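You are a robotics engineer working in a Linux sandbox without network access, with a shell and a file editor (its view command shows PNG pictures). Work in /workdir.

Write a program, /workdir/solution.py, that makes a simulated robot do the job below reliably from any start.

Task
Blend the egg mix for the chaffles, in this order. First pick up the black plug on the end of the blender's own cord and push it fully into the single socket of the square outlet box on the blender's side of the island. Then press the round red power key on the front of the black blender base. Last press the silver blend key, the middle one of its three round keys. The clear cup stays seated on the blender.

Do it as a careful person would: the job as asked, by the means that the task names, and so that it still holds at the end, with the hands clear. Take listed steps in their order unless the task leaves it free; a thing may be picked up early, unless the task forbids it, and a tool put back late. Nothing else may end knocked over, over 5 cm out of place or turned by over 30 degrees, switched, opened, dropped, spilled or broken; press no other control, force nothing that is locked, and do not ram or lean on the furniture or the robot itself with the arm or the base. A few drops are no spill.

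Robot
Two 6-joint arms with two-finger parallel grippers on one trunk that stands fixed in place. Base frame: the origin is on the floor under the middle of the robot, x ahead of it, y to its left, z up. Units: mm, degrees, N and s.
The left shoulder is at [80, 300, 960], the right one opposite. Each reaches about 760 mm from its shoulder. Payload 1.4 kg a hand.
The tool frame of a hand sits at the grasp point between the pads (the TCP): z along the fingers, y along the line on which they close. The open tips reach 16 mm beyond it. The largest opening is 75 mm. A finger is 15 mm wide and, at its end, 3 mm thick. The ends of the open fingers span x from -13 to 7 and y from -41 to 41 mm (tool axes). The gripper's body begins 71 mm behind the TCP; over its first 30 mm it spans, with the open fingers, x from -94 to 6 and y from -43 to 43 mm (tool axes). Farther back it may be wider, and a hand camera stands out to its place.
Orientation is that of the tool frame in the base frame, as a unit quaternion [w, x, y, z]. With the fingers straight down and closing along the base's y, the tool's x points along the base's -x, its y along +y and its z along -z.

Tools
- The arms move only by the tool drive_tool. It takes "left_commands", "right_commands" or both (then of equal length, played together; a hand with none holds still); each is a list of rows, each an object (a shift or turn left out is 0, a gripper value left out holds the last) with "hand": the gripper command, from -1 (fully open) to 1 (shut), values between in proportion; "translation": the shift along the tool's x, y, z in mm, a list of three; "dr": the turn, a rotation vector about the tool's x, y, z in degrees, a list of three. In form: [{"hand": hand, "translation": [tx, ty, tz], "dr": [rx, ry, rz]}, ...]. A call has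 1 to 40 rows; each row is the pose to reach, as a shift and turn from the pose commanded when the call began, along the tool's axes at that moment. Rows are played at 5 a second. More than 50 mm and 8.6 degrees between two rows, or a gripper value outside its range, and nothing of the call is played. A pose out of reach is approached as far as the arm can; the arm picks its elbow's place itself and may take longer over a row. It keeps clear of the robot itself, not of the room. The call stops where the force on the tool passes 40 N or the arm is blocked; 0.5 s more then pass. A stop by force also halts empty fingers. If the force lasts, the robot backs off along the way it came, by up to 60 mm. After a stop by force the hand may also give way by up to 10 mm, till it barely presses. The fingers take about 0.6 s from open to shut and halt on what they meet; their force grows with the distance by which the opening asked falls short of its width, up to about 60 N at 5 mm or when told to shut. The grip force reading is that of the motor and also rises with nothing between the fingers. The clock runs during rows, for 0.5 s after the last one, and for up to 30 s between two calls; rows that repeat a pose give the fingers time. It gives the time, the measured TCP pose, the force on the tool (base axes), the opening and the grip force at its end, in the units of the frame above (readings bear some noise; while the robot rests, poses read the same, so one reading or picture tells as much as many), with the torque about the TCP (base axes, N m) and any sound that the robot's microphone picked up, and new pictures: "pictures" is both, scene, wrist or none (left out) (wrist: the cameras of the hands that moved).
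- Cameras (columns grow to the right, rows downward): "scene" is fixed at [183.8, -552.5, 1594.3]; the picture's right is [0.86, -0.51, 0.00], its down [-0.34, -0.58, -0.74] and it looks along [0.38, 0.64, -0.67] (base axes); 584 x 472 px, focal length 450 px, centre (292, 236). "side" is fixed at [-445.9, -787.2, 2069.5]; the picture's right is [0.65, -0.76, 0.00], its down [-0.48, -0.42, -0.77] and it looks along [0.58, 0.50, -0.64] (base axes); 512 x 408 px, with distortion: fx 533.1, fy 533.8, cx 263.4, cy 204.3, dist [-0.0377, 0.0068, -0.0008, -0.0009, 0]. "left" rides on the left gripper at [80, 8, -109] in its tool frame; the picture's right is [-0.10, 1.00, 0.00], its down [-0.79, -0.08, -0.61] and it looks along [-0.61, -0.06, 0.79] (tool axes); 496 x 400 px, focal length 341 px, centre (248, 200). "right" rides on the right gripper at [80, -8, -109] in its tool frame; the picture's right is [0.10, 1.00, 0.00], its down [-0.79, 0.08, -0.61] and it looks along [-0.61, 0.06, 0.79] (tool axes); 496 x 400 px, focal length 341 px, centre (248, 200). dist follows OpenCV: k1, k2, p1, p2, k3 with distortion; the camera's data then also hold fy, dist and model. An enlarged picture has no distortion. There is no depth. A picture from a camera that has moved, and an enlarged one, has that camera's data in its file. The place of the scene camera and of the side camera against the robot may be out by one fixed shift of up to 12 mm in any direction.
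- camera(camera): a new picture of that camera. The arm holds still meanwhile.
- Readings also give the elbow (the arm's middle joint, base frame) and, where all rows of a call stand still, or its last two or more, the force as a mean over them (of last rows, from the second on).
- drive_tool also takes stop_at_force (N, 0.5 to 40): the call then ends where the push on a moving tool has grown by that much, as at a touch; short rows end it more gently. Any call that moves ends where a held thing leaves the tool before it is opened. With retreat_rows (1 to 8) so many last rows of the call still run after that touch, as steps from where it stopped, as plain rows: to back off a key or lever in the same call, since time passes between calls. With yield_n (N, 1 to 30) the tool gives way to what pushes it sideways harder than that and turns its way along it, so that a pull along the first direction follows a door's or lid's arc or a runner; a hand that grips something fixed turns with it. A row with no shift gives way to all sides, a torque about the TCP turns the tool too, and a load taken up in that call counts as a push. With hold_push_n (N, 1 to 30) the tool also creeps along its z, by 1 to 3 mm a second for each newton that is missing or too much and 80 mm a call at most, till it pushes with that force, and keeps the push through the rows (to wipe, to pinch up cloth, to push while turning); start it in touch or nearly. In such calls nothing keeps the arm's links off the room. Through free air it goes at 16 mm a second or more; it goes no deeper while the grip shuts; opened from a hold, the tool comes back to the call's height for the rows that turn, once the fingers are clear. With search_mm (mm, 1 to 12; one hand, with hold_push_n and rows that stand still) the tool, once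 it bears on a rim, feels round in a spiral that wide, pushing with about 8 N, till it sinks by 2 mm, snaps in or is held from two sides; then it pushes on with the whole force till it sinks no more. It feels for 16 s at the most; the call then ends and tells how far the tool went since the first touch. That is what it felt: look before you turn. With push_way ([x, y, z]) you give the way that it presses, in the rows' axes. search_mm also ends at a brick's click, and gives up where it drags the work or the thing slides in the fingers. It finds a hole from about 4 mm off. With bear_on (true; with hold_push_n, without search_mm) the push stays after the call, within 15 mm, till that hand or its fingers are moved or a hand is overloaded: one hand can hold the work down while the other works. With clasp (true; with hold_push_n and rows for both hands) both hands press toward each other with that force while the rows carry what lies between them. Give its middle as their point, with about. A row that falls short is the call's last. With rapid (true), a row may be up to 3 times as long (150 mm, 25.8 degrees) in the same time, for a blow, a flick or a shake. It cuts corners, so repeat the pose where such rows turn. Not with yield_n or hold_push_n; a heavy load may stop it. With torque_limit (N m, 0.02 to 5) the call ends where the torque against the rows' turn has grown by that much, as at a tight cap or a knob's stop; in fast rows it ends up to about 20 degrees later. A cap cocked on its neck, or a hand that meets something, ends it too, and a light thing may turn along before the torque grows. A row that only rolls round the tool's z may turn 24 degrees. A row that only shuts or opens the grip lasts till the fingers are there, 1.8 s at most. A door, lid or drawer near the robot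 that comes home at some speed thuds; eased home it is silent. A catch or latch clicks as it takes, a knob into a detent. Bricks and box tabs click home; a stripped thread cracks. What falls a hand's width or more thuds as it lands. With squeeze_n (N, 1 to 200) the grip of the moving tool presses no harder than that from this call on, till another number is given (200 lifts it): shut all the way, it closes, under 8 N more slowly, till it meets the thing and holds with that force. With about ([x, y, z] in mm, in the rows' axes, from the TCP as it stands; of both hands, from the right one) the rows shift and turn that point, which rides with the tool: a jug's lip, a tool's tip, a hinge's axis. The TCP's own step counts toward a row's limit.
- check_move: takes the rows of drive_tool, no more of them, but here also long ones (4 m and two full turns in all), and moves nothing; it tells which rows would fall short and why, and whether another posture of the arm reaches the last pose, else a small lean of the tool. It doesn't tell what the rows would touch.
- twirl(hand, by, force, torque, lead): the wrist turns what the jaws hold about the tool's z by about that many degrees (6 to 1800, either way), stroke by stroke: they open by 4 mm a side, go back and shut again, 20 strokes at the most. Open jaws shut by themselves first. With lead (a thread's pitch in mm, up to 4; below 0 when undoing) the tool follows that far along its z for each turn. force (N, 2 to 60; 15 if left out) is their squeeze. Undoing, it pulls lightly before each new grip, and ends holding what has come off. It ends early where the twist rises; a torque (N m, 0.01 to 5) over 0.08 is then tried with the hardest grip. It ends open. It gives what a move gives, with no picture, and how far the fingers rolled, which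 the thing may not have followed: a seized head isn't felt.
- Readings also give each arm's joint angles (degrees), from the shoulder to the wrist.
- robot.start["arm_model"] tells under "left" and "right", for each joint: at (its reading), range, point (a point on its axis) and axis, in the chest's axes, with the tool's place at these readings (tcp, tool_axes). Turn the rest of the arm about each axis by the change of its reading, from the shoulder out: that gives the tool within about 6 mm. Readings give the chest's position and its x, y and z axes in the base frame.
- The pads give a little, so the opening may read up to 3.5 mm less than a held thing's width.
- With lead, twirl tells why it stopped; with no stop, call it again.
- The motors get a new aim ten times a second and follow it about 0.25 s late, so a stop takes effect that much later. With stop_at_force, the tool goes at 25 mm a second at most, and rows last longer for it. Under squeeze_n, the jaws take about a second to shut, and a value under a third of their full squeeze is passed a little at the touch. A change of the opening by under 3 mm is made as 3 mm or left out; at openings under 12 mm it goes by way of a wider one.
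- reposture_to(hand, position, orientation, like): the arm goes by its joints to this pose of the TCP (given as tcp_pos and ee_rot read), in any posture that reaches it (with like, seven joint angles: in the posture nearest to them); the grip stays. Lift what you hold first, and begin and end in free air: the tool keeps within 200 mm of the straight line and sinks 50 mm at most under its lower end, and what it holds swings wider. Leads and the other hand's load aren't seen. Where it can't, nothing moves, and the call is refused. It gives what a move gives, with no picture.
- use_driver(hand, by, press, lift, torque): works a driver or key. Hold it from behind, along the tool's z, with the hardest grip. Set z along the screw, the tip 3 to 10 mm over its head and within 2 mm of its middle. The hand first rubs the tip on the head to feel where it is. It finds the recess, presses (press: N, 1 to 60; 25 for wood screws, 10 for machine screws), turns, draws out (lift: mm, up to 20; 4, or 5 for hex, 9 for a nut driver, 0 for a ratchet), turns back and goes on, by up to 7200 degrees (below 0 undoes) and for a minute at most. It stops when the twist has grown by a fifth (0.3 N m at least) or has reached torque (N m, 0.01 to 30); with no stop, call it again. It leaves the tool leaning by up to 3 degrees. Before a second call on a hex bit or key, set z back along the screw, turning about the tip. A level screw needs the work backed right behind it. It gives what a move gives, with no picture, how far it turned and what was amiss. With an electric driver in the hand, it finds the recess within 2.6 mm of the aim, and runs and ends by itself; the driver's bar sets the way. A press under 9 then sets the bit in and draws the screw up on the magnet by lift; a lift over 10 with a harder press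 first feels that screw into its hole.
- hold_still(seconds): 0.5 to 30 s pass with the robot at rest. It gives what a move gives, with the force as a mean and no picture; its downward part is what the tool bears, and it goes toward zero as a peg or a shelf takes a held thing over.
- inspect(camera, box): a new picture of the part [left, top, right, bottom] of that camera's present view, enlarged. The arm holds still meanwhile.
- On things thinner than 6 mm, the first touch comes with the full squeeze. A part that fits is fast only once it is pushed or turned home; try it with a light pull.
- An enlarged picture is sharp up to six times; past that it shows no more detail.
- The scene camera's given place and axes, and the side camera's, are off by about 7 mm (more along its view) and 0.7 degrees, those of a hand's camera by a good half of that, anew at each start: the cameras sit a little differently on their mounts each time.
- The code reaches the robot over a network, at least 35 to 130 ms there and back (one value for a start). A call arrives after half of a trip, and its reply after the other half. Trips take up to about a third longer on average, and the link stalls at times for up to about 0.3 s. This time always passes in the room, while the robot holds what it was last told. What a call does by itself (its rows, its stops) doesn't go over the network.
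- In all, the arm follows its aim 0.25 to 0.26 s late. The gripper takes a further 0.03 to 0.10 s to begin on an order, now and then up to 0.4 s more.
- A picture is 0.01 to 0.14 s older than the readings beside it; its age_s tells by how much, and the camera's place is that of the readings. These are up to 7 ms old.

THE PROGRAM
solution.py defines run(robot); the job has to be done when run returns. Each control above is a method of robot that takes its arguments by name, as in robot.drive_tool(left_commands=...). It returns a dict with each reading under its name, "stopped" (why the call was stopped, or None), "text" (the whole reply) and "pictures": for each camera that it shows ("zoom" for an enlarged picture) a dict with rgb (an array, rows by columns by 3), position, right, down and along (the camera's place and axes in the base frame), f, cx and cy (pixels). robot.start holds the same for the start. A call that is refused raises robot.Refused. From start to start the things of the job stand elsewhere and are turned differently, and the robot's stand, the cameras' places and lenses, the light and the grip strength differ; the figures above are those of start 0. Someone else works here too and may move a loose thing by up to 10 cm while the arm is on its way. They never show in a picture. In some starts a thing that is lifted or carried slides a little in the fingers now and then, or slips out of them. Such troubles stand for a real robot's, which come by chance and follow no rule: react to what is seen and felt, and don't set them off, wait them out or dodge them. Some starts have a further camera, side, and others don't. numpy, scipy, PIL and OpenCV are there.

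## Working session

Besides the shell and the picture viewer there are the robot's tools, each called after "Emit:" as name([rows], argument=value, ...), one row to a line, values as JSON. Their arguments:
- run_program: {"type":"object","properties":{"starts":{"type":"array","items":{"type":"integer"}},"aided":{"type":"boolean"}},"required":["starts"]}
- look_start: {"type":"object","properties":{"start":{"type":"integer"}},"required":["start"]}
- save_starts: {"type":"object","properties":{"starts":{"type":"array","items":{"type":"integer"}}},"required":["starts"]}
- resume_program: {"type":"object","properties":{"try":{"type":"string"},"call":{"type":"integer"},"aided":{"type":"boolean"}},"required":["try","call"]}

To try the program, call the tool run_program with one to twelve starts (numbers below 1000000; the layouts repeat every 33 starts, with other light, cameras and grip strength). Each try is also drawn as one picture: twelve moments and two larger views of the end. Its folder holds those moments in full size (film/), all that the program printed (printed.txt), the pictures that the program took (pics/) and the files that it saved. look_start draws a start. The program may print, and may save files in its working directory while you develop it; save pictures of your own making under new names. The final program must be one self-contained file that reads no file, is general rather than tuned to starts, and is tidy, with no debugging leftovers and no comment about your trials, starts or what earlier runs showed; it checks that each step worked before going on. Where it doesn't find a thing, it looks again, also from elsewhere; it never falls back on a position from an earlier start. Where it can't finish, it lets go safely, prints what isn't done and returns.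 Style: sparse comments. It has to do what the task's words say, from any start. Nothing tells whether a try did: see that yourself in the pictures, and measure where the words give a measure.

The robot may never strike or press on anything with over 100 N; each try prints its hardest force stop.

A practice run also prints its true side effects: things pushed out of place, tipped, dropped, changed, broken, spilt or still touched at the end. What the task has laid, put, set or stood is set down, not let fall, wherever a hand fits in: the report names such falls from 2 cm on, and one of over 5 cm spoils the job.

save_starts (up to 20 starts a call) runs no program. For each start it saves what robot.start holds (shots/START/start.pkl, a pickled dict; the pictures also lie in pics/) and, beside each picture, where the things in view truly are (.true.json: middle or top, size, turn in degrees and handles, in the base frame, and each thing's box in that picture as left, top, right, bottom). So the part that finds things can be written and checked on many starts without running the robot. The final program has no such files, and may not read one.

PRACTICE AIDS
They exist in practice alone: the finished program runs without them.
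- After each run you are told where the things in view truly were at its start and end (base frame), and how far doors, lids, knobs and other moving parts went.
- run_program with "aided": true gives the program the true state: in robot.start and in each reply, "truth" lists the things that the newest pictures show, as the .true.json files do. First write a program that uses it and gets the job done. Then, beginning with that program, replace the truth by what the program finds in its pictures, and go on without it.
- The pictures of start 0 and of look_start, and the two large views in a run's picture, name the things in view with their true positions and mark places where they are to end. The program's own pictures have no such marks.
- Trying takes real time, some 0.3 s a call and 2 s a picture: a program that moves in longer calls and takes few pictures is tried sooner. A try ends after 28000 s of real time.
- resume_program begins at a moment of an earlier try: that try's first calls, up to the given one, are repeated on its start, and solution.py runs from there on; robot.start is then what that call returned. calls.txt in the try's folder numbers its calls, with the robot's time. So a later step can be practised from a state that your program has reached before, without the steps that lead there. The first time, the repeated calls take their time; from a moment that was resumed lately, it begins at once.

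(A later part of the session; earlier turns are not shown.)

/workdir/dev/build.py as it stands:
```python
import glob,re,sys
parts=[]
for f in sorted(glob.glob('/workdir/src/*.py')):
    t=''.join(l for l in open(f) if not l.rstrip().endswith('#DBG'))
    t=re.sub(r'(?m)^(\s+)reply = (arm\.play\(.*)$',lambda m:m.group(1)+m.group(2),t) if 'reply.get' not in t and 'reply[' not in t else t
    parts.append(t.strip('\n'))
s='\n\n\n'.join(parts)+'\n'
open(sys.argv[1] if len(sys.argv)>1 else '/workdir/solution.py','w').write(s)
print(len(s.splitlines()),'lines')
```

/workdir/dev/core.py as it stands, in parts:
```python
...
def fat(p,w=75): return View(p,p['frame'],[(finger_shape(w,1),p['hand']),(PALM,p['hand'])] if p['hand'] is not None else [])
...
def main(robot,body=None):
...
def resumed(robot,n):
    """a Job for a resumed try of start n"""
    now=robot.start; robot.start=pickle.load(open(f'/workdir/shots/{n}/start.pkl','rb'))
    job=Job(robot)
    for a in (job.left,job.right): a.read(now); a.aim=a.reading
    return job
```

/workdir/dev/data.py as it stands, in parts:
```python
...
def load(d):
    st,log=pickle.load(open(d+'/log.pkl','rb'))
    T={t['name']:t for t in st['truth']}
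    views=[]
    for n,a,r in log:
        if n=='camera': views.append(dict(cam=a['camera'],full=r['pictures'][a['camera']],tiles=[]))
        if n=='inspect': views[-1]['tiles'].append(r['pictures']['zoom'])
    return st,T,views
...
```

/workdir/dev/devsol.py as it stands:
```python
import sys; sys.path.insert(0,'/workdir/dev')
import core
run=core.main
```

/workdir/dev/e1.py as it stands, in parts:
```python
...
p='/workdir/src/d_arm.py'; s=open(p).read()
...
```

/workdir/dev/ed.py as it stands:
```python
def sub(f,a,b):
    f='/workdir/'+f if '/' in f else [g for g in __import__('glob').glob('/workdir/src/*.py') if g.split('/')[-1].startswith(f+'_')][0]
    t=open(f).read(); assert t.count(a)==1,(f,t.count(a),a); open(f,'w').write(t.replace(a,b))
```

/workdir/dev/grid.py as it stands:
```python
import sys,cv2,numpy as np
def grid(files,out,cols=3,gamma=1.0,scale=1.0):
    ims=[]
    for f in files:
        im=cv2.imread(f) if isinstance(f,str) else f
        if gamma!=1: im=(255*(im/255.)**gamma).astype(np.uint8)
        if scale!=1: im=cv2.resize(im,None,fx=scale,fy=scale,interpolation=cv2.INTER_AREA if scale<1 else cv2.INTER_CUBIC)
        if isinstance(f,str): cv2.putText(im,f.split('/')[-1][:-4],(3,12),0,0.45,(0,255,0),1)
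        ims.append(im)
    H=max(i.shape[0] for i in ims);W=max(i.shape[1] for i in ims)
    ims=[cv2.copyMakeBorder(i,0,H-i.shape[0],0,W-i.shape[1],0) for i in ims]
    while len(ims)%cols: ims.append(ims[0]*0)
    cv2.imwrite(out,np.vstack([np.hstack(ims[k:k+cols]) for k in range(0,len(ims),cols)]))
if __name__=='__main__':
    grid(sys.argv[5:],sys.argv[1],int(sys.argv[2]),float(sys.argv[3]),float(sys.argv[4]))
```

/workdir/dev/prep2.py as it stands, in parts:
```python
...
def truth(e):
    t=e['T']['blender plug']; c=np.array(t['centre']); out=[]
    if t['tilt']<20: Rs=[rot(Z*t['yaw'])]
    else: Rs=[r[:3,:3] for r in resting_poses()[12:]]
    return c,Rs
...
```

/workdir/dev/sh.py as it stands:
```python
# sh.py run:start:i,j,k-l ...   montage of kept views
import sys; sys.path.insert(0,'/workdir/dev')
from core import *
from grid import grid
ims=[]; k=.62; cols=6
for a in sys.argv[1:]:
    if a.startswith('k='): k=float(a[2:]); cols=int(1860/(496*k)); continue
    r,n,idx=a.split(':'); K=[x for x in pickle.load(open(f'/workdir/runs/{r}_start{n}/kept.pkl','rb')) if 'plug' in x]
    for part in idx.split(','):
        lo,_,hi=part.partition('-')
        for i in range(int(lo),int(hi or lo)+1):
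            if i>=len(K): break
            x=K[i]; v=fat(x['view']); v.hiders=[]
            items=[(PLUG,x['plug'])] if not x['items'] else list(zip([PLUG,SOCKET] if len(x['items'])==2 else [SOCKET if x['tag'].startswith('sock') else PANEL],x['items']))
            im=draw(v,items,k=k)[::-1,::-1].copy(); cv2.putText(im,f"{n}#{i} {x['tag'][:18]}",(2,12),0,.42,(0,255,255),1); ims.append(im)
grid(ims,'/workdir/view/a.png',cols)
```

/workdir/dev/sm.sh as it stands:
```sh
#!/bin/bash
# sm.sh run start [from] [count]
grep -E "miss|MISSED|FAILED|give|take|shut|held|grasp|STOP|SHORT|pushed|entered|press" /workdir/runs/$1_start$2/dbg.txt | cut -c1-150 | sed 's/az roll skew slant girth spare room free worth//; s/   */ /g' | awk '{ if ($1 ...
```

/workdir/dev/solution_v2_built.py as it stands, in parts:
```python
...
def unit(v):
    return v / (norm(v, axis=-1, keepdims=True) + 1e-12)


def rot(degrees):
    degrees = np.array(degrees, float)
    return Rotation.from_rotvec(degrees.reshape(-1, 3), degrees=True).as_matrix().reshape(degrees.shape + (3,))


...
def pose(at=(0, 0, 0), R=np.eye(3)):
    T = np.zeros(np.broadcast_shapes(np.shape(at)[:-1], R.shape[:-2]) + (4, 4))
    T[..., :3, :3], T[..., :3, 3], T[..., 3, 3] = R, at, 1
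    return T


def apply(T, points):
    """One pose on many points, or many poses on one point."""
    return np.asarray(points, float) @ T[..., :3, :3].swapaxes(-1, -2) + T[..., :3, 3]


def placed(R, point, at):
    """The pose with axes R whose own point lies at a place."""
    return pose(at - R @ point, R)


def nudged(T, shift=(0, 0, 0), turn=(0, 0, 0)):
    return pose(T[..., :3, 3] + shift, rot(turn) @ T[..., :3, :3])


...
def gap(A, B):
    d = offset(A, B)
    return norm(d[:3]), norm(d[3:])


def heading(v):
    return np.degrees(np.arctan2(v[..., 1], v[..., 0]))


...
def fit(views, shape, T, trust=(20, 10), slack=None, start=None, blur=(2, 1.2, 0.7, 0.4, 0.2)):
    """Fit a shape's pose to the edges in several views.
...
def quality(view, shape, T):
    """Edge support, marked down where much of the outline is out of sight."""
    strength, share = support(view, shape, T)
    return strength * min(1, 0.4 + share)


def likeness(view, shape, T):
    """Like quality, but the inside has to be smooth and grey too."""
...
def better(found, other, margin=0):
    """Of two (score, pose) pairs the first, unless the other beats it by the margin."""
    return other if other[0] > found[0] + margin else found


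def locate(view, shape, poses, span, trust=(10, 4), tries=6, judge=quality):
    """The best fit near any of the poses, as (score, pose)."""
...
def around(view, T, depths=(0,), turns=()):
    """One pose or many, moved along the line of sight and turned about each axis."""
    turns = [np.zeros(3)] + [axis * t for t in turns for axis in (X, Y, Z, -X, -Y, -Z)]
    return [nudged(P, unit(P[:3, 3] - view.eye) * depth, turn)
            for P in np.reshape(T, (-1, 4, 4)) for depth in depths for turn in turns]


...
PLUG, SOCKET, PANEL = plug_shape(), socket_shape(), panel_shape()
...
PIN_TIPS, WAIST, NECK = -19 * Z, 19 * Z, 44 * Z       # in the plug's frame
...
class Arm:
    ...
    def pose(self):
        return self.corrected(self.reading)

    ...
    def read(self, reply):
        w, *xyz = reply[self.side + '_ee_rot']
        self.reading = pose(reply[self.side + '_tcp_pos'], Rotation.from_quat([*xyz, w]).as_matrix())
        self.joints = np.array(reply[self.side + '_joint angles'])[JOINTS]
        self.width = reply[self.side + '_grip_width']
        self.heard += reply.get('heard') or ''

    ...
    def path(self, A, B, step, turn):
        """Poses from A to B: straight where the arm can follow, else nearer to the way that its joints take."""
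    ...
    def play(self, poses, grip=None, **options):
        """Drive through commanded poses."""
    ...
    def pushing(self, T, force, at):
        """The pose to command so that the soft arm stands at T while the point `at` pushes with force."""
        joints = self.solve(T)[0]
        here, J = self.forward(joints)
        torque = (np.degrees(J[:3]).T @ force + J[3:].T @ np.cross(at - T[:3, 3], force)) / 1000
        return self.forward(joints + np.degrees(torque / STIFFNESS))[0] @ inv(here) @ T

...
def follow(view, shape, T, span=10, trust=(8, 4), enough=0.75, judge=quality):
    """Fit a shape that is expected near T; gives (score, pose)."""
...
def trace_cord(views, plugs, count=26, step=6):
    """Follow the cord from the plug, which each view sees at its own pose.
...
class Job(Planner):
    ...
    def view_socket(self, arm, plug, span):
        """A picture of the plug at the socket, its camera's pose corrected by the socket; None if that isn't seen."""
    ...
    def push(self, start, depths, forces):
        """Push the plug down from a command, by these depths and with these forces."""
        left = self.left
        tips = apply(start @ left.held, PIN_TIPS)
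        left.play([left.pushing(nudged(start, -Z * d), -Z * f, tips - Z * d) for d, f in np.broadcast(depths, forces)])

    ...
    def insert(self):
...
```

```bash
cd /workdir; cat > dev/x3.py <<'E'
from core import *
import core
def body(robot):
    jobs=open('/workdir/dev/queue.txt').read().split(); open('/workdir/dev/queue.txt','w').write(' '.join(jobs[1:]))
    name,N=jobs[0].split(':')
    job=resumed(robot,int(N)); left=job.left
    def true(tag):
        robot.camera(camera='right'); t=robot.truth['blender plug']; print(name,tag,t['centre'],t['yaw'],t['tilt'],left.reading[:3,3].round(1),flush=True); return t
    t=true('start')
    plug=pose(np.array(t['centre'])-Z*14.5,rot(Z*t['yaw'])); left.held=inv(left.pose)@plug
    start=left.command; tips=apply(plug,PIN_TIPS)
    if name=='force':
        for f in (5,8,11,14):
            job.push(start,0,np.r_[np.linspace(1,f,5),f,f,1,0]); true(f)
    if name=='twist':
        for a in (2,4):
            left.play([left.pushing(placed(rot(Z*w),tips,tips)@start,-Z*f,tips) for w,f in zip(np.array([0,0,.5,1,0,-1,-.5,0,0,0])*a,[2,4,5,5,5,5,5,5,2,0])]); true(a)
def run(robot): core.main(robot,body)
E
echo "force:322 twist:322" > dev/queue.txt; cat > solution.py <<'E'
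import sys; sys.path.insert(0,'/workdir/dev')
from x3 import run
E
```

```text
(no output)
```

Emit:
resume_program(try="045_start322", call=60, aided=true)

```text
start 322: the program ran to its end; ended at 102 s after 9 calls; force stops 0; side effects: blender plug is still touched; picture: runs/049_start322/film.png
truly, at the start (base frame, mm): blender plug middle [593.0, 109.0, 947.0], turned 145.0 degrees; socket middle [589.0, 384.0, 948.0], turned 135.0 degrees; power key middle [620.0, -16.0, 1016.0], slid to -0.0 (shut 0.0, open 2.0); blend key middle [647.0, -39.0, 1016.0], slid to -0.0 (shut 0.0, open 2.0); blender cord middle [660.0, 162.0, 936.0]; measuring jug middle [712.0, 457.0, 986.0], turned 135.0 degrees; pulse key middle [674.0, -63.0, 1016.0], slid to -0.0 (shut 0.0, open 2.0); blender base middle [704.0, 32.0, 1020.0], turned 139.0 degrees
truly, at the end (base frame, mm): blender plug middle [589.0, 385.0, 989.0], turned 134.0 degrees; socket middle [589.0, 384.0, 948.0], turned 135.0 degrees; power key middle [620.0, -16.0, 1016.0], slid to -0.0 (shut 0.0, open 2.0); blend key middle [647.0, -39.0, 1016.0], slid to -0.0 (shut 0.0, open 2.0); measuring jug middle [712.0, 457.0, 986.0], turned 135.0 degrees; blender cord middle [662.0, 258.0, 949.0]; blender base middle [704.0, 32.0, 1020.0], turned 139.0 degrees; blender lid middle [721.0, 46.0, 1107.0], turned 139.0 degrees; blender cup middle [721.0, 46.0, 1195.0], turned 139.0 degrees; pulse key middle [674.0, -63.0, 1016.0], slid to -0.0 (shut 0.0, open 2.0)
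truly, parts that move: power key slides from 0 (shut) to 2 (open) mm: -0 at the start, -0 to -0 on the way, -0 at the end; blend key slides from 0 (shut) to 2 (open) mm: -0 at the start, -0 to -0 on the way, -0 at the end; pulse key slides from 0 (shut) to 2 (open) mm: -0 at the start, -0 to -0 on the way, -0 at the end
force start [589.0, 385.0, 990.0] 133.0 2 [584.4 391.7 998.3]
force 5 [589.0, 385.0, 990.0] 133.0 2 [584.1 392.1 998.2]
force 8 [589.0, 385.0, 990.0] 133.0 2 [583.9 392.5 998.2]
force 11 [589.0, 385.0, 990.0] 133.0 2 [583.8 393.3 998. ]
force 14 [589.0, 385.0, 989.0] 134.0 2 [584.  393.4 997.3]
```

Emit:
resume_program(try="045_start322", call=60, aided=true)

```text
start 322: the program ran to its end; ended at 96 s after 5 calls; force stops 0; side effects: blender plug is still touched; picture: runs/050_start322/film.png
truly, at the start (base frame, mm): blender plug middle [593.0, 109.0, 947.0], turned 145.0 degrees; socket middle [589.0, 384.0, 948.0], turned 135.0 degrees; power key middle [620.0, -16.0, 1016.0], slid to -0.0 (shut 0.0, open 2.0); blend key middle [647.0, -39.0, 1016.0], slid to -0.0 (shut 0.0, open 2.0); blender cord middle [660.0, 162.0, 936.0]; measuring jug middle [712.0, 457.0, 986.0], turned 135.0 degrees; pulse key middle [674.0, -63.0, 1016.0], slid to -0.0 (shut 0.0, open 2.0); blender base middle [704.0, 32.0, 1020.0], turned 139.0 degrees
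truly, at the end (base frame, mm): blender plug middle [589.0, 384.0, 980.0], turned 135.0 degrees; socket middle [589.0, 384.0, 948.0], turned 135.0 degrees; power key middle [620.0, -16.0, 1016.0], slid to -0.0 (shut 0.0, open 2.0); blend key middle [647.0, -39.0, 1016.0], slid to -0.0 (shut 0.0, open 2.0); measuring jug middle [712.0, 457.0, 986.0], turned 135.0 degrees; blender cord middle [664.0, 257.0, 946.0]; blender base middle [704.0, 32.0, 1020.0], turned 139.0 degrees; blender lid middle [721.0, 46.0, 1107.0], turned 139.0 degrees; blender cup middle [721.0, 46.0, 1195.0], turned 139.0 degrees; pulse key middle [674.0, -63.0, 1016.0], slid to -0.0 (shut 0.0, open 2.0)
truly, parts that move: power key slides from 0 (shut) to 2 (open) mm: -0 at the start, -0 to -0 on the way, -0 at the end; blend key slides from 0 (shut) to 2 (open) mm: -0 at the start, -0 to -0 on the way, -0 at the end; pulse key slides from 0 (shut) to 2 (open) mm: -0 at the start, -0 to -0 on the way, -0 at the end
twist start [589.0, 385.0, 990.0] 133.0 2 [584.4 391.7 998.3]
twist 2 [589.0, 385.0, 984.0] 134.0 2 [584.2 392.  992.9]
twist 4 [589.0, 384.0, 980.0] 135.0 2 [583.8 392.1 988.2]
```

```bash
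cd /workdir; cp dev/solution_v2_built.py solution.py; cat > /tmp/e2.py <<'E'
import sys; sys.path.insert(0,'/workdir/dev')
from ed import sub
sub('f','''    def push(self, start, depths, forces):
        """Push the plug down from a command, by these depths and with these forces."""
        left = self.left
        tips = apply(start @ left.held, PIN_TIPS)
        left.play([left.pushing(nudged(start, -Z * d), -Z * f, tips - Z * d) for d, f in np.broadcast(depths, forces)])
''','''    def push(self, start, depths, forces, turns=0):
        """Push the plug down from a command; gives how high over its seat it then stands."""
        left = self.left
        tips = apply(start @ left.held, PIN_TIPS)
        left.play([left.pushing(placed(rot(Z * turn), tips, tips - Z * depth) @ start, -Z * force, tips - Z * depth)
                   for depth, force, turn in np.broadcast(depths, forces, turns)])
        tr('entered', self, left.pose @ left.held) if np.max(forces) < 10 else 0  #DBG
        return (left.pose @ left.held - self.seat)[2, 3]
''')
sub('f','''            self.push(start, depths=[1, 3, 5, 6.5, 8, 9, 10, 11.5, 13, 14, 15, 14, 14],
                      forces=[0, 0, 0, 0, 0, 1, 2, 3, 5, 6, 7, 2, 2])
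            tr('entered', self, left.pose @ left.held)  #DBG
            if (left.pose @ left.held - self.seat)[2, 3] < 14:
                return nudged(start, -Z * (height - 2))
''','''            out = self.push(start, depths=[1, 3, 5, 6.5, 8, 9, 10, 11.5, 13, 14, 15, 14, 14],
                            forces=[0, 0, 0, 0, 0, 1, 2, 3, 5, 6, 7, 2, 2])
            if out > 13:
                # Pins that catch in the mouths of the slots slip in when the plug is wiggled.
                out = self.push(start, height - 9, [4] + [6] * 10 + [2, 2], [0, 0, 2, 3, 0, -3, -2, 2, 3, -2, 0, 0, 0])
            if out < 13:
                return nudged(start, -Z * (height - 2))
''')
E
python /tmp/e2.py; grep -n "MISSED" -B42 runs/046_start310/dbg.txt | grep -v "sock\| miss " | cut -c1-170 | tail -32; dev/sm.sh 046 310 1 30
```

```text
77-170s #31 see left 0.80 0.80 off [-4.9  2.3  5.8 -3.2  4.3 -5.5] at [ 568.9   42.9 1062. ] yaw -38 tilt 106 | true [ 568.   44. 1064.] 140.0 107 ERR [ 0.9 -1.1 -2. ] RA
79-172s #32 see left 0.77 0.77 off [ 0.3  0.1 -0.5  1.4 -0.8  1.1] at [ 570.5   42.5 1060.2] yaw -35 tilt 104 | true [ 568.   44. 1064.] 140.0 107 ERR [ 2.5 -1.5 -3.8] RA
81-174s  shut 19.7  | true [ 568.   44. 1064.] 140.0 107
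82-183s #33 see left 0.84 0.79 off [-4.6  1.   5.8 -1.9  4.2 -4.4] at [ 566.9   43.1 1062. ] yaw -42 tilt 108 | true [ 567.   44. 1062.] 141.0 107 ERR [-0.1 -0.9  0. ] RA
83-   held [ 6.   0.  21.9] 67.06 [ 0.1  1.  -0. ] twist -19.29
86-199s #36 both 0.83 rel [-0.2  5.5 35.8] yaw -0.2 lean [0.3 0. ] | true [-0.7  4.9 35.5] 134.0 0
87-199s #37 both 0.79 rel [-0.2  5.5 35.8] yaw -0.2 lean [0.3 0. ] | true [-0.7  4.9 35.5] 134.0 0
88-204s #38 both 0.81 rel [ 0.6 -0.8 34.3] yaw 0.5 lean [ 0.3 -0. ] | true [-0.7 -0.7 34.5] 134.0 0
89-204s #39 both 0.81 rel [ 0.6 -0.8 34.3] yaw 0.5 lean [ 0.3 -0. ] | true [-0.7 -0.7 34.5] 134.0 0
90-207s #40 both 0.81 rel [ 0.3 -6.2 21.5] yaw -2.2 lean [-0.3 -1.2] | true [-1.4 -1.4 20.5] 133.0 1
91-207s #41 both 0.54 rel [ 0.3 -6.2 21.5] yaw -2.2 lean [-0.3 -1.2] | true [-1.4 -1.4 20.5] 133.0 1
92-210s #42 both 0.73 rel [ 0.3  5.8 23.4] yaw -1.5 lean [-0.5  4.1] | true [-0.7  6.4 24.5] 135.0 1
93-210s #43 both 0.43 rel [ 0.3  5.8 23.4] yaw -1.5 lean [-0.5  4.1] | true [-0.7  6.4 24.5] 135.0 1
94-   far left 35.31 4.3
95-213s #44 both 0.52 rel [ 0.2  8.6 20.7] yaw -7.2 lean [ 2.3 -0.8] | true [ 1.4  0.  23.5] 136.0 2
96-213s #45 both 0.40 rel [ 0.2  8.6 20.7] yaw -7.2 lean [ 2.3 -0.8] | true [ 1.4  0.  23.5] 136.0 2
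97-   far left 32.32 3.03
98-216s #46 both 0.72 rel [ 1.5 -2.7 21.6] yaw 1.6 lean [-1.5  3.7] | true [ 0.  -1.4 22.5] 141.0 3
99-216s #47 both 0.50 rel [ 1.5 -2.7 21.6] yaw 1.6 lean [-1.5  3.7] | true [ 0.  -1.4 22.5] 141.0 3
100-   far left 27.08 3.51
101-219s #48 both 0.82 rel [-1.3  1.5 22.2] yaw 4.1 lean [ 0.7 -7.5] | true [-1.4 -1.4 22.5] 140.0 4
102-219s #49 both 0.46 rel [-1.3  1.5 22.2] yaw 4.1 lean [ 0.7 -7.5] | true [-1.4 -1.4 22.5] 140.0 4
103-   far left 36.87 3.38
104-222s #50 both 0.67 rel [-2.3  7.3 22.8] yaw -2.1 lean [-1.3  5.9] | true [-0.7 -3.5 26.5] 138.0 1
105-222s #51 both 0.39 rel [-2.3  7.3 22.8] yaw -2.1 lean [-1.3  5.9] | true [-0.7 -3.5 26.5] 138.0 1
106-   far left 32.34 4.74
107-225s #52 both 0.81 rel [ 1.2 -7.8 29.2] yaw 5.2 lean [ 0.9 -5.8] | true [-0.7 -4.9 28.5] 139.0 3
108-225s #53 both 0.47 rel [ 1.2 -7.8 29.2] yaw 5.2 lean [ 0.9 -5.8] | true [-0.7 -4.9 28.5] 139.0 3
109-   far left 45.23 5.75
110-229s #54 both 0.84 rel [-0.6 -3.5 22.6] yaw 1.4 lean [1.7 0.3] | true [-0.7 -3.5 22.5] 134.0 2
111-234s #55 see left 0.67 0.48 off [ 10.  -10.2  -4.5 -15.  -16.4  -3.9] at [ 642.5  327.9 1028.3] yaw -51 tilt 18 | true [ 658.  313. 1022.] 133.0 0 ERR [-15.5  14.9   
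112-234s #56 see left 0.87 0.71 off [ 21.2 -20.9  -6.9  -4.4  -2.   -1.5] at [ 657.   314.6 1026.2] yaw -48 tilt 1 | true [ 658.  313. 1022.] 133.0 0 ERR [-1.   1.6  4.2]
 grasp az -50 tilt 58 roll 0 at 59 skew 4 slant 56 girth 9 spare 20 room 61 free 14 sight 1.0 worth -13 twist 101
 grasp az -46 tilt 58 roll 0 at 59 skew 3 slant 58 girth 9 spare 16 room 50 free 11 sight 1.0 worth -18 twist 103
[-35.1.5 85.9] 0.0
 grasp az -46 tilt 58 roll 0 at 59 skew 3 slant 58 girth 9 spare 24 room 57 free 11 sight 1.0 worth -14 twist 101
[5.2 -2.2 26.9][-4.71.8 12.7] 0.37[-4.20.2 -3.6] 0.58[6.70.4 4.8] 0.45[1.21.3 0.7] 0.64
59s shut 4.4 | true [668. 78. 947.] -32.0 1
 held [-0.3 1.5 60.7] 63.99 [-0.2 -1. 0. ] twist 94.32
 give L [-56. 97. -84.] R [60. 90. 0.] cord [ 0.5 0.9 -0. ] hook [-0.9 0.5 0. ] pad -12.0 2
 held [ 2.6 -0.8 62.1] 58.52 [-0.1 -1. -0. ] twist 105.85
[-30.9-13.7 66.8] 0.0[1.4 1.3 37.9][-2.-0.9 13.3] 0.59[1.2 -0.6 0.1]
86s shut 22.3 | true [ 631. 52. 1106.] -24.0 85
 held [ -0.1 0.9 -11.9] 179.97 [ 1. -0. 0.] twist 104.68
 take L [-53. 78. -99.] R [ 70. 90. -75.] cord [ 0.3 0.9 -0. ] hook [-0.2 0.1 -1. ] [-209. -94. 160.] 30
 held [ -0.1 1.1 -11.6] 179.75 [ 1. -0. 0.] twist 37.7
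[-39.35.7 71.8] 0.0[-2.12.4 34.5] 0.0[-0.7-1.3 16.8] 17.08[2.9 -2.6 3.8][2.4 -2.9 1.2]
116s shut 29.2 | true [ 574. 37. 1071.] -22.0 90
 held [ 0.2 2.3 22. ] 44.74 [1. 0.1 0. ] twist 36.47
 give L [-50. 88. -92.] R [60. 90. 90.] cord [ 0.1 1. -0. ] hook [-0. -0. -1.] pad -14.01 6
 held [ 0.2 2.3 22.4] 42.82 [1. 0. 0.] twist 39.12
[-36.8-6.6 61.5] 0.0[-1.91.2 35.7] 0.0[4.4 -0.9 16.4][1.2 -0.3 -1.1]
150s shut 22.3 | true [ 559. 46. 1074.] -178.0 90
 held [ 0.2 -1.6 -13.6] -154.71 [-1. 0. 0.] twist 33.24
 take L [ -73. 63. -135.] R [50. 90. 45.] cord [ 0.3 0.9 -0.3] hook [ 0.5 -0.5 -0.7] [-211. -94. 155.] 20
 held [ 0.2 -1.1 -13.8] -154.35 [-1. -0. 0.] twist -21.97
[-54.111.3 82.3] 0.0[0. -5.9 34.8][2.9 2.3 11.3][0.4 -0.1 0.4]
174s shut 19.7 | true [ 568. 44. 1064.] 140.0 107
 held [ 6. 0. 21.9] 67.06 [ 0.1 1. -0. ] twist -19.29
MISSED the plug cannot be lined up with the socket
 give L [ -75. 58. -139.] R [40. 80. 45.] cord [ 0.5 0.8 -0.5] hook [ 0.4 -0.6 -0.7] pad -14.01 4
 held [13.6 0.6 19.4] 62.44 [ 0. 1. -0.] twist -16.97
```

```bash
cd /workdir/dev; python sh.py k=.62 046:310:34-51; sed -n 84,100p ../runs/046_start310/dbg.txt | grep sock | cut -c1-120
```

```text
199s #34 sock right 0.75 [ 1.8  0.6  1.8 -0.8  0.5  0.1] 
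199s #35 sock right 0.86 [-0.8 -1.1  0.2  0.3 -0.  -0.2] 
```

View /workdir/view/a.png

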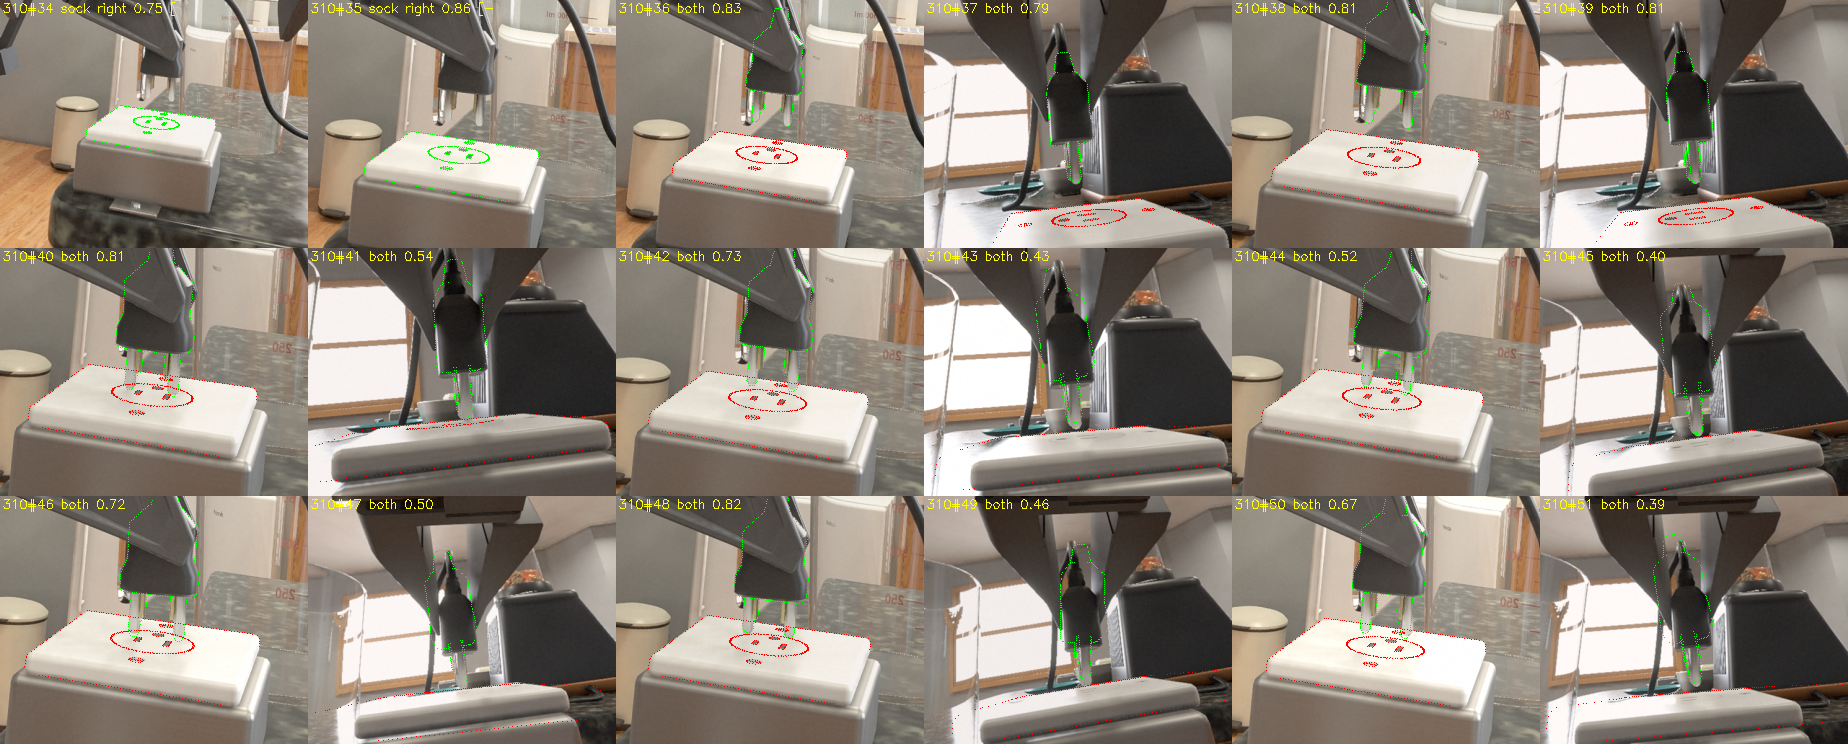

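```bash
cd /workdir/dev; cat > /tmp/el.py <<'E'
import sys; sys.path.insert(0,'/workdir/dev')
from core import *
import glob
rows=[]
for d in sorted(glob.glob('/workdir/runs/04[0-6]_start*'))+sorted(glob.glob('/workdir/runs/03[0-9]_start*')):
    try: K=pickle.load(open(d+'/kept.pkl','rb'))
    except Exception: continue
    prev=None
    for x in K:
        if not x['tag'].startswith('both 0') or len(x.get('items',[]))<2 or 'blender plug' not in x['truth']: prev=None; continue
        S=x['items'][1]; eye=x['view']['frame'][:3,3]; dist=norm(eye-S[:3,3])
        if dist<250:
            el=np.degrees(np.arcsin((eye-S[:3,3])[2]/dist))
            c=rot(Z*45)@(np.array(x['truth']['blender plug']['centre'])-x['truth']['socket']['centre']-Z*25.5)
            rel=apply(inv(S),x['plug'][:3,3]); 
            if abs(heading(S[:3,0])+45)>90: rel=rel*[-1,-1,1]
            rows.append((el,float(x['tag'].split()[1]),norm((rel-c)[:2]),prev is not None and prev>250))
        prev=dist
R=np.array(rows)
for two in (1,0):
  for lo,hi in ((-9,3),(3,5),(5,7),(7,9),(9,11),(11,14),(14,40)):
    s=R[(R[:,0]>=lo)&(R[:,0]<hi)&(R[:,3]==two)]
    if len(s): print(two,lo,hi,len(s),'quality',np.percentile(s[:,1],[0,10,50]).round(2).tolist(),'err',np.percentile(s[:,2],[50,90,100]))
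E
python /tmp/el.py
```

```text
1 -9 3 7 quality [0.39, 0.4, 0.46] err [ 3.5  9.6 11. ]
1 7 9 3 quality [0.84, 0.85, 0.89] err [0.8 2.  2.3]
1 9 11 2 quality [0.79, 0.79, 0.8] err [1.  1.2 1.3]
1 11 14 43 quality [0.76, 0.78, 0.81] err [0.6 0.9 1. ]
1 14 40 135 quality [0.58, 0.74, 0.79] err [ 0.7  1.3 14.4]
0 -9 3 8 quality [0.77, 0.8, 0.85] err [17.4 20.4 20.5]
0 3 5 1 quality [0.89, 0.89, 0.89] err [5.8 5.8 5.8]
0 7 9 12 quality [0.82, 0.82, 0.83] err [2.5 3.1 3.3]
0 9 11 17 quality [0.8, 0.8, 0.83] err [2.5 2.9 4.9]
0 11 14 65 quality [0.78, 0.8, 0.84] err [1.9 2.7 3.2]
0 14 40 162 quality [0.74, 0.79, 0.83] err [1.2 3.7 8.1]
```

```bash
cd /workdir; cat > /tmp/e3.py <<'E'
import sys; sys.path.insert(0,'/workdir/dev')
from ed import sub
sub('f','''            view = self.view_socket(arm, left.pose @ left.held, 6 if views else span)
            if view is not None:
''','''            edge_on = unit((arm.pose @ arm.mount - self.socket)[:3, 3])[2] < 0.1
            view = None if edge_on else self.view_socket(arm, left.pose @ left.held, 6 if views else span)
            if view is not None:
''')
E
python /tmp/e3.py; head -34 runs/046_start311/dbg.txt | cut -c1-150; cd dev; python sh.py k=.62 046:311:0-11
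```

```text
calib left 0.94 [ 1.8  0.2 -3.8  0.1  0.1 -0.1]
calib right 0.95 [ 0.2 -3.3 -3.9 -0.1  0.1  0.1]
socket 0.98 [598.6 311.5 967.6] [  1.   -2.1 -45.9]
panel 0.95 [ 648.1 -107.5 1039.9] [ -0.7  -4.  -39.5]
13s  survey S [ 3.9 -1.9] -45.9 K [-3.2  5.4] -39.5
21s #0 guess 0.74 0.80 0.97 x13 at [628.   60.5 950.2] yaw 31 tilt 3 | true [628.  71. 947.] -147.0 4
21s #1 guess 0.74 0.36 0.97 x13 at [649.1  79.8 947.7] yaw 36 tilt 6 | true [628.  71. 947.] -147.0 4
21s  guess 0.73 0.29 0.87 x5 at [636.6  82.8 936.2] yaw 30 tilt 11 | true [628.  71. 947.] -147.0 4
21s  guess 0.73 0.79 0.87 x5 at [632.4  94.3 948. ] yaw 33 tilt 8 | true [628.  71. 947.] -147.0 4
21s  guess 0.60 -0.09 0.51 x4 at [566.5 -58.4 965. ] yaw -80 tilt 39 | true [628.  71. 947.] -147.0 4
21s  guess 0.60 0.54 0.51 x4 at [563.5 -68.4 970.6] yaw -80 tilt 42 | true [628.  71. 947.] -147.0 4
45s #2 guess 0.79 0.81 0.92 x6 at [628.3  67.3 953.9] yaw 33 tilt 7 | true [628.  71. 947.] -147.0 4
45s #3 guess 0.79 0.17 0.92 x6 at [625.4  70.6 948.3] yaw 36 tilt 10 | true [628.  71. 947.] -147.0 4
45s  guess 0.67 0.63 0.77 x-9 at [658.5 100.1 978.8] yaw -122 tilt 43 | true [628.  71. 947.] -147.0 4
45s  guess 0.67 0.32 0.77 x-9 at [657.2 109.3 966.4] yaw -116 tilt 49 | true [628.  71. 947.] -147.0 4
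45s  guess 0.67 0.57 0.78 x-13 at [682.3  81.4 965.1] yaw -123 tilt 42 | true [628.  71. 947.] -147.0 4
45s  guess 0.67 0.36 0.78 x-13 at [669.2  71.8 953.2] yaw -125 tilt 40 | true [628.  71. 947.] -147.0 4
66s #4 guess 0.86 0.19 0.95 x15 at [631.8  81.2 958.3] yaw 33 tilt 9 | true [628.  71. 947.] -147.0 4
66s #5 guess 0.86 0.86 0.95 x15 at [631.3  89.9 951.9] yaw 33 tilt 10 | true [628.  71. 947.] -147.0 4
66s #6 guess 0.84 0.84 0.98 x15 at [639.1 309.7 926.6] yaw -117 tilt 64 | true [628.  71. 947.] -147.0 4
66s #7 guess 0.84 0.44 0.98 x15 at [638.6 298.  922.6] yaw -116 tilt 69 | true [628.  71. 947.] -147.0 4
66s  guess 0.61 0.60 0.82 x-10 at [590.6 305.2 975.3] yaw -44 tilt 45 | true [628.  71. 947.] -147.0 4
66s  guess 0.61 0.41 0.82 x-10 at [581.5 253.7 995.8] yaw -44 tilt 44 | true [628.  71. 947.] -147.0 4
86s #8 guess 0.68 0.69 0.95 x-10 at [487.2  33.1 945.3] yaw 176 tilt 69 | true [628.  71. 947.] -147.0 4
86s #9 guess 0.68 0.41 0.95 x-10 at [482.6  15.4 950.8] yaw 173 tilt 72 | true [628.  71. 947.] -147.0 4
86s #10 guess 0.64 0.80 1.00 x9 at [628.8  60.3 952.6] yaw 31 tilt 2 | true [628.  71. 947.] -147.0 4
86s #11 guess 0.64 0.22 1.00 x9 at [629.3  67.1 945.3] yaw 27 tilt 6 | true [628.  71. 947.] -147.0 4
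86s  guess 0.61 0.57 0.89 x14 at [499.1 -23.3 905.6] yaw 101 tilt 63 | true [628.  71. 947.] -147.0 4
86s  guess 0.61 0.45 0.89 x14 at [493.2 -20.1 920.7] yaw 102 tilt 67 | true [628.  71. 947.] -147.0 4
107s  guess 0.76 0.82 0.89 x14 at [634.7  56.9 939.5] yaw 32 tilt 3 | true [628.  71. 947.] -147.0 4
107s  guess 0.76 0.35 0.89 x14 at [629.1  35.2 947.3] yaw 29 tilt 6 | true [628.  71. 947.] -147.0 4
107s  guess 0.76 0.29 0.89 x4 at [634.1  85.  932.1] yaw 38 tilt 10 | true [628.  71. 947.] -147.0 4
107s  guess 0.76 0.85 0.89 x4 at [634.8  90.4 947.7] yaw 33 tilt 10 | true [628.  71. 947.] -147.0 4
107s  guess 0.62 0.52 0.41 x0 at [444.3   5.8 962.7] yaw 142 tilt 82 | true [628.  71. 947.] -147.0 4
```

View /workdir/view/a.png

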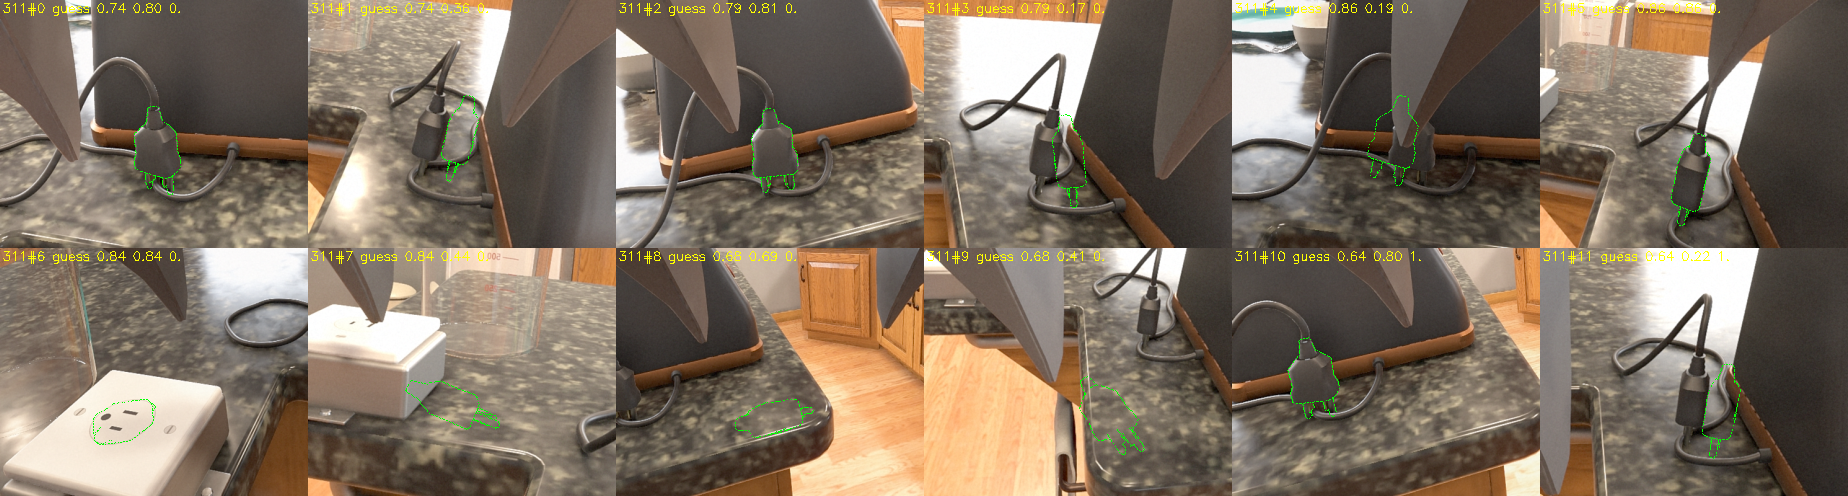

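```bash
cd /workdir/dev; cat > /tmp/dk.py <<'E'
import sys; sys.path.insert(0,'/workdir/dev')
from core import *
import glob
rows=[]; pairs=[]
for d in sorted(glob.glob('/workdir/runs/04[0-6]_start*'))+sorted(glob.glob('/workdir/runs/03[0-9]_start*')):
    try: K=pickle.load(open(d+'/kept.pkl','rb'))
    except Exception: continue
    K=[x for x in K if 'plug' in x]
    for i,x in enumerate(K):
        t=x['truth'].get('blender plug')
        if not t or x['plug'] is None: continue
        if x['tag'].startswith(('guess','see')):
            T=x['plug']; p=x['view']; err=norm(apply(T,Z*14.5)-t['centre']); sc=float(x['tag'].split()[2 if x['tag'][0]=='g' else 3])
            if sc>.6:
                fr=p['frame']; P=apply(inv(fr)@T,[[0,0,8],[0,0,18],[0,0,28],[6,0,12],[-6,0,12]]); uv=(P[:,:2]/P[:,2:]*p['f']+[p['cx'],p['cy']]).astype(int)
                if (uv>0).all() and (uv<[495,399]).all(): rows.append((err<45,np.median(p['rgb'][uv[:,1],uv[:,0]].mean(1)),x['tag'][0]=='g',d[-12:],i))
        if x['tag'].startswith('guess') and i+1<len(K) and K[i+1]['tag'].startswith('guess') and K[i+1]['tag'].split()[1::2]==x['tag'].split()[1::2] and norm(x['view']['frame'][:3,3]-K[i+1]['view']['frame'][:3,3])>100:
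            pairs.append((d[-12:],i,x,K[i+1]))
for true in (True,False):
    b=[r[1] for r in rows if r[0]==true]; print(true,len(b),np.percentile(b,[0,10,50,90,99,100]))
print(sorted([r for r in rows if r[0]],key=lambda r:-r[1])[:8])
pickle.dump(pairs,open('/tmp/pairs.pkl','wb')); print(len(pairs))
g=[norm(a['plug'][:3,3]-b['plug'][:3,3]) for _,_,a,b in pairs if min(float(a['tag'].split()[2]),float(b['tag'].split()[2]))>.65]; print(len(g),np.percentile(g,[10,50,75,90,100]))
E
python /tmp/dk.py
```

```text
True 1503 [  6.  21.  36.  62. 110. 134.]
False 13 [ 30.   53.7 213.  230.3 246.7 248.7]
[(np.True_, np.float64(134.0), False, '043_start183', 48), (np.True_, np.float64(131.33333333333334), False, '043_start183', 36), (np.True_, np.float64(129.0), False, '043_start183', 41), (np.True_, np.float64(127.33333333333333), False, '043_start183', 52), (np.True_, np.float64(127.0), False, '043_start183', 40), (np.True_, np.float64(122.33333333333333), False, '043_start183', 49), (np.True_, np.float64(121.0), False, '043_start183', 44), (np.True_, np.float64(117.66666666666667), False, '044_start180', 10)]
162
67 [ 6.5 13.  16.5 20.7 29.2]
```

```bash
cd /workdir/dev; cat > /tmp/e4.py <<'E'
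import sys; sys.path.insert(0,'/workdir/dev')
from ed import sub
sub('c','''    """Like quality, but the inside has to be smooth and grey too."""''','''    """Like quality, but the inside has to be smooth, grey and not bright."""''')
sub('c','''    return quality(view, shape, T) - 0.5 * max(0, 0.6 - view.plain[v, u].mean())''',
'''    mottled, bright = max(0, 0.6 - view.plain[v, u].mean()), max(0, np.median(view.rgb[v, u]) / 150 - 1)
    return quality(view, shape, T) - 0.5 * mottled - bright''')
E
python /tmp/e4.py; cat > /tmp/mp.py <<'E'
import sys; sys.path.insert(0,'/workdir/dev')
from core import *
import time
from multiprocessing import Pool
def new(views, guess):
    found = [locate(view, PLUG, around(view, guess, (-30, -10, 10, 30), (6,)), 45, (10, 5), tries=8, judge=likeness) for view in views]
    best = max(found, key=lambda f: f[0])[1]
    own = [better(follow(view, PLUG, best, 10, judge=likeness), (score - max(0, gap(T, best)[0] - 20) / 100, T))[1]
           for view, (score, T) in zip(views, found)]
    own = fit(views, PLUG, best, (30, 15), [(10, 2.5)] * len(views), own, blur=(1.2, 0.7, 0.4))[1]
    return [likeness(view, PLUG, T) for view, T in zip(views, own)], own
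def one(p):
    n,i,a,b=p; views=[fat(a['view']),fat(b['view'])]; g=max((a,b),key=lambda x:float(x['tag'].split()[2]))['plug']
    out=[]
    for f in (match_plug,new):
        m,own=f(views,g); cord,ev=trace_cord(views,own); out+=[np.mean(m)+ev[:12].mean(),*m,norm(own[0][:3,3]-own[1][:3,3])]
    return (n,i,norm(apply(g,Z*14.5)-a['truth']['blender plug']['centre'])<45,*out)
if __name__=='__main__':
    cv2.setNumThreads(1)
    P=pickle.load(open('/tmp/pairs.pkl','rb')); t=time.time()
    R=Pool(2).map(one,P,4); pickle.dump(R,open('/tmp/mp.pkl','wb')); print(time.time()-t)
    for true in (True,False):
        A=np.array([r[3:] for r in R if r[2]==true]); print(true,len(A),'old',np.percentile(A[:,0],[0,5,25,50,90,100]).round(2).tolist(),'new',np.percentile(A[:,4],[0,5,25,50,90,100]).round(2).tolist())
    for r in sorted(R,key=lambda r:r[7]-r[3]):
        if abs(r[7]-r[3])>.06: print(*r[:3],*['%.2f'%x for x in r[3:]])
E
OMP_NUM_THREADS=1 OPENBLAS_NUM_THREADS=1 timeout 570 python /tmp/mp.py
```

```text
262.18760204315186
True 146 old [0.81, 0.92, 1.04, 1.14, 1.34, 1.48] new [0.86, 0.96, 1.07, 1.18, 1.36, 1.48]
False 16 old [0.32, 0.33, 0.5, 0.7, 0.98, 1.08] new [0.35, 0.39, 0.54, 0.78, 0.99, 1.01]
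033_start114 44 False 0.79 0.27 0.43 6.21 0.51 0.27 -0.06 14.67
/030_start15 5 True 1.10 0.44 0.80 15.34 0.96 0.45 0.78 12.96
039_start149 2 True 1.00 0.44 0.79 13.75 0.87 0.79 0.37 18.91
/030_start15 7 True 1.09 0.41 0.87 15.49 0.99 0.43 0.88 13.31
039_start114 25 True 1.02 0.46 0.70 16.94 0.94 0.39 0.74 15.56
/031_start98 2 False 1.08 0.49 0.61 10.50 1.00 0.47 0.62 28.82
043_start180 4 True 0.92 0.36 0.72 32.66 0.86 0.28 0.72 11.97
046_start327 4 True 0.99 0.49 0.46 34.32 1.06 0.55 0.51 40.49
033_start116 2 False 0.77 0.34 0.64 26.32 0.85 0.31 0.61 21.11
033_start114 48 False 0.48 0.36 -0.20 10.79 0.56 0.35 -0.17 6.92
/030_start15 17 False 0.72 0.50 0.00 18.11 0.80 0.66 0.21 14.39
046_start325 4 False 0.68 0.11 0.61 32.34 0.77 0.50 0.45 12.96
043_start180 14 False 0.32 0.05 -0.08 19.07 0.41 -0.04 0.25 8.10
046_start325 6 False 0.76 0.41 0.53 15.21 0.89 0.40 0.57 34.63
039_start114 27 True 0.91 0.47 0.68 16.15 1.05 0.53 0.68 38.93
044_start215 0 True 0.81 0.41 0.60 15.54 0.96 0.63 0.61 38.28
046_start325 2 True 0.85 0.39 0.74 17.24 1.03 0.69 0.76 24.36
046_start311 4 True 0.91 0.13 0.86 11.55 1.12 0.69 0.85 24.77
/030_start14 4 True 1.03 0.79 0.36 15.60 1.24 0.78 0.77 26.76
039_start114 14 True 0.99 0.45 0.68 13.42 1.20 0.70 0.72 26.92
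/030_start14 2 True 1.01 0.80 0.40 8.41 1.26 0.78 0.73 35.70
046_start327 0 True 0.96 0.84 0.38 16.18 1.22 0.84 0.76 26.92
046_start311 2 True 0.95 0.83 0.20 18.62 1.22 0.79 0.72 29.73
039_start147 2 False 0.63 0.39 0.29 30.60 0.93 0.52 0.64 27.90
044_start195 2 True 1.10 0.45 0.89 28.25 1.39 0.80 0.87 27.47
/031_start95 0 True 1.05 0.43 0.89 14.99 1.35 0.75 0.89 19.85
/031_start96 0 True 0.91 0.85 0.20 6.33 1.22 0.85 0.72 30.78
046_start327 2 True 1.08 0.39 0.84 9.00 1.40 0.79 0.85 26.67
/030_start14 0 True 0.99 0.35 0.83 19.97 1.31 0.74 0.81 34.83
044_start195 0 True 0.92 0.85 0.25 8.94 1.24 0.85 0.83 32.59
046_start311 6 False 0.51 -0.14 0.45 7.85 0.84 0.46 0.43 17.70
046_start311 10 True 1.02 0.78 0.26 9.53 1.35 0.78 0.74 36.31
043_start181 0 True 1.04 0.85 0.32 13.75 1.38 0.85 0.78 24.08
046_start311 0 True 0.96 0.79 0.34 28.89 1.31 0.80 0.77 37.15
```

```bash
cd /workdir; cat > /tmp/e5.py <<'E'
import sys; sys.path.insert(0,'/workdir/dev')
from ed import sub
sub('e','''    found = [locate(view, PLUG, around(view, guess, (-20, 0, 20), (6,)), 28, (10, 5), judge=likeness) for view in views]
    best = max(found, key=lambda f: f[0])[1]
    own = [T if gap(T, best)[0] < 22 else follow(view, PLUG, best, 10, judge=likeness)[1]
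           for view, (_, T) in zip(views, found)]
    own = fit(views, PLUG, best, (30, 15), [(7, 2.5)] * len(views), own, blur=(1.2, 0.7, 0.4))[1]
''','''    found = [locate(view, PLUG, around(view, guess, (-30, -10, 10, 30), (6,)), 45, (10, 5), 8, likeness)
             for view in views]
    best = max(found, key=lambda f: f[0])[1]
    own = [better(follow(view, PLUG, best, judge=likeness), (score - max(0, gap(T, best)[0] - 20) / 100, T))[1]
           for view, (score, T) in zip(views, found)]
    own = fit(views, PLUG, best, (30, 15), [(10, 2.5)] * len(views), own, blur=(1.2, 0.7, 0.4))[1]
''')
E
python /tmp/e5.py; python dev/build.py /tmp/sol.py; python dev/unused.py /tmp/sol.py; cp dev/devsol.py solution.py
```

```text
1729 lines
unused def run
```

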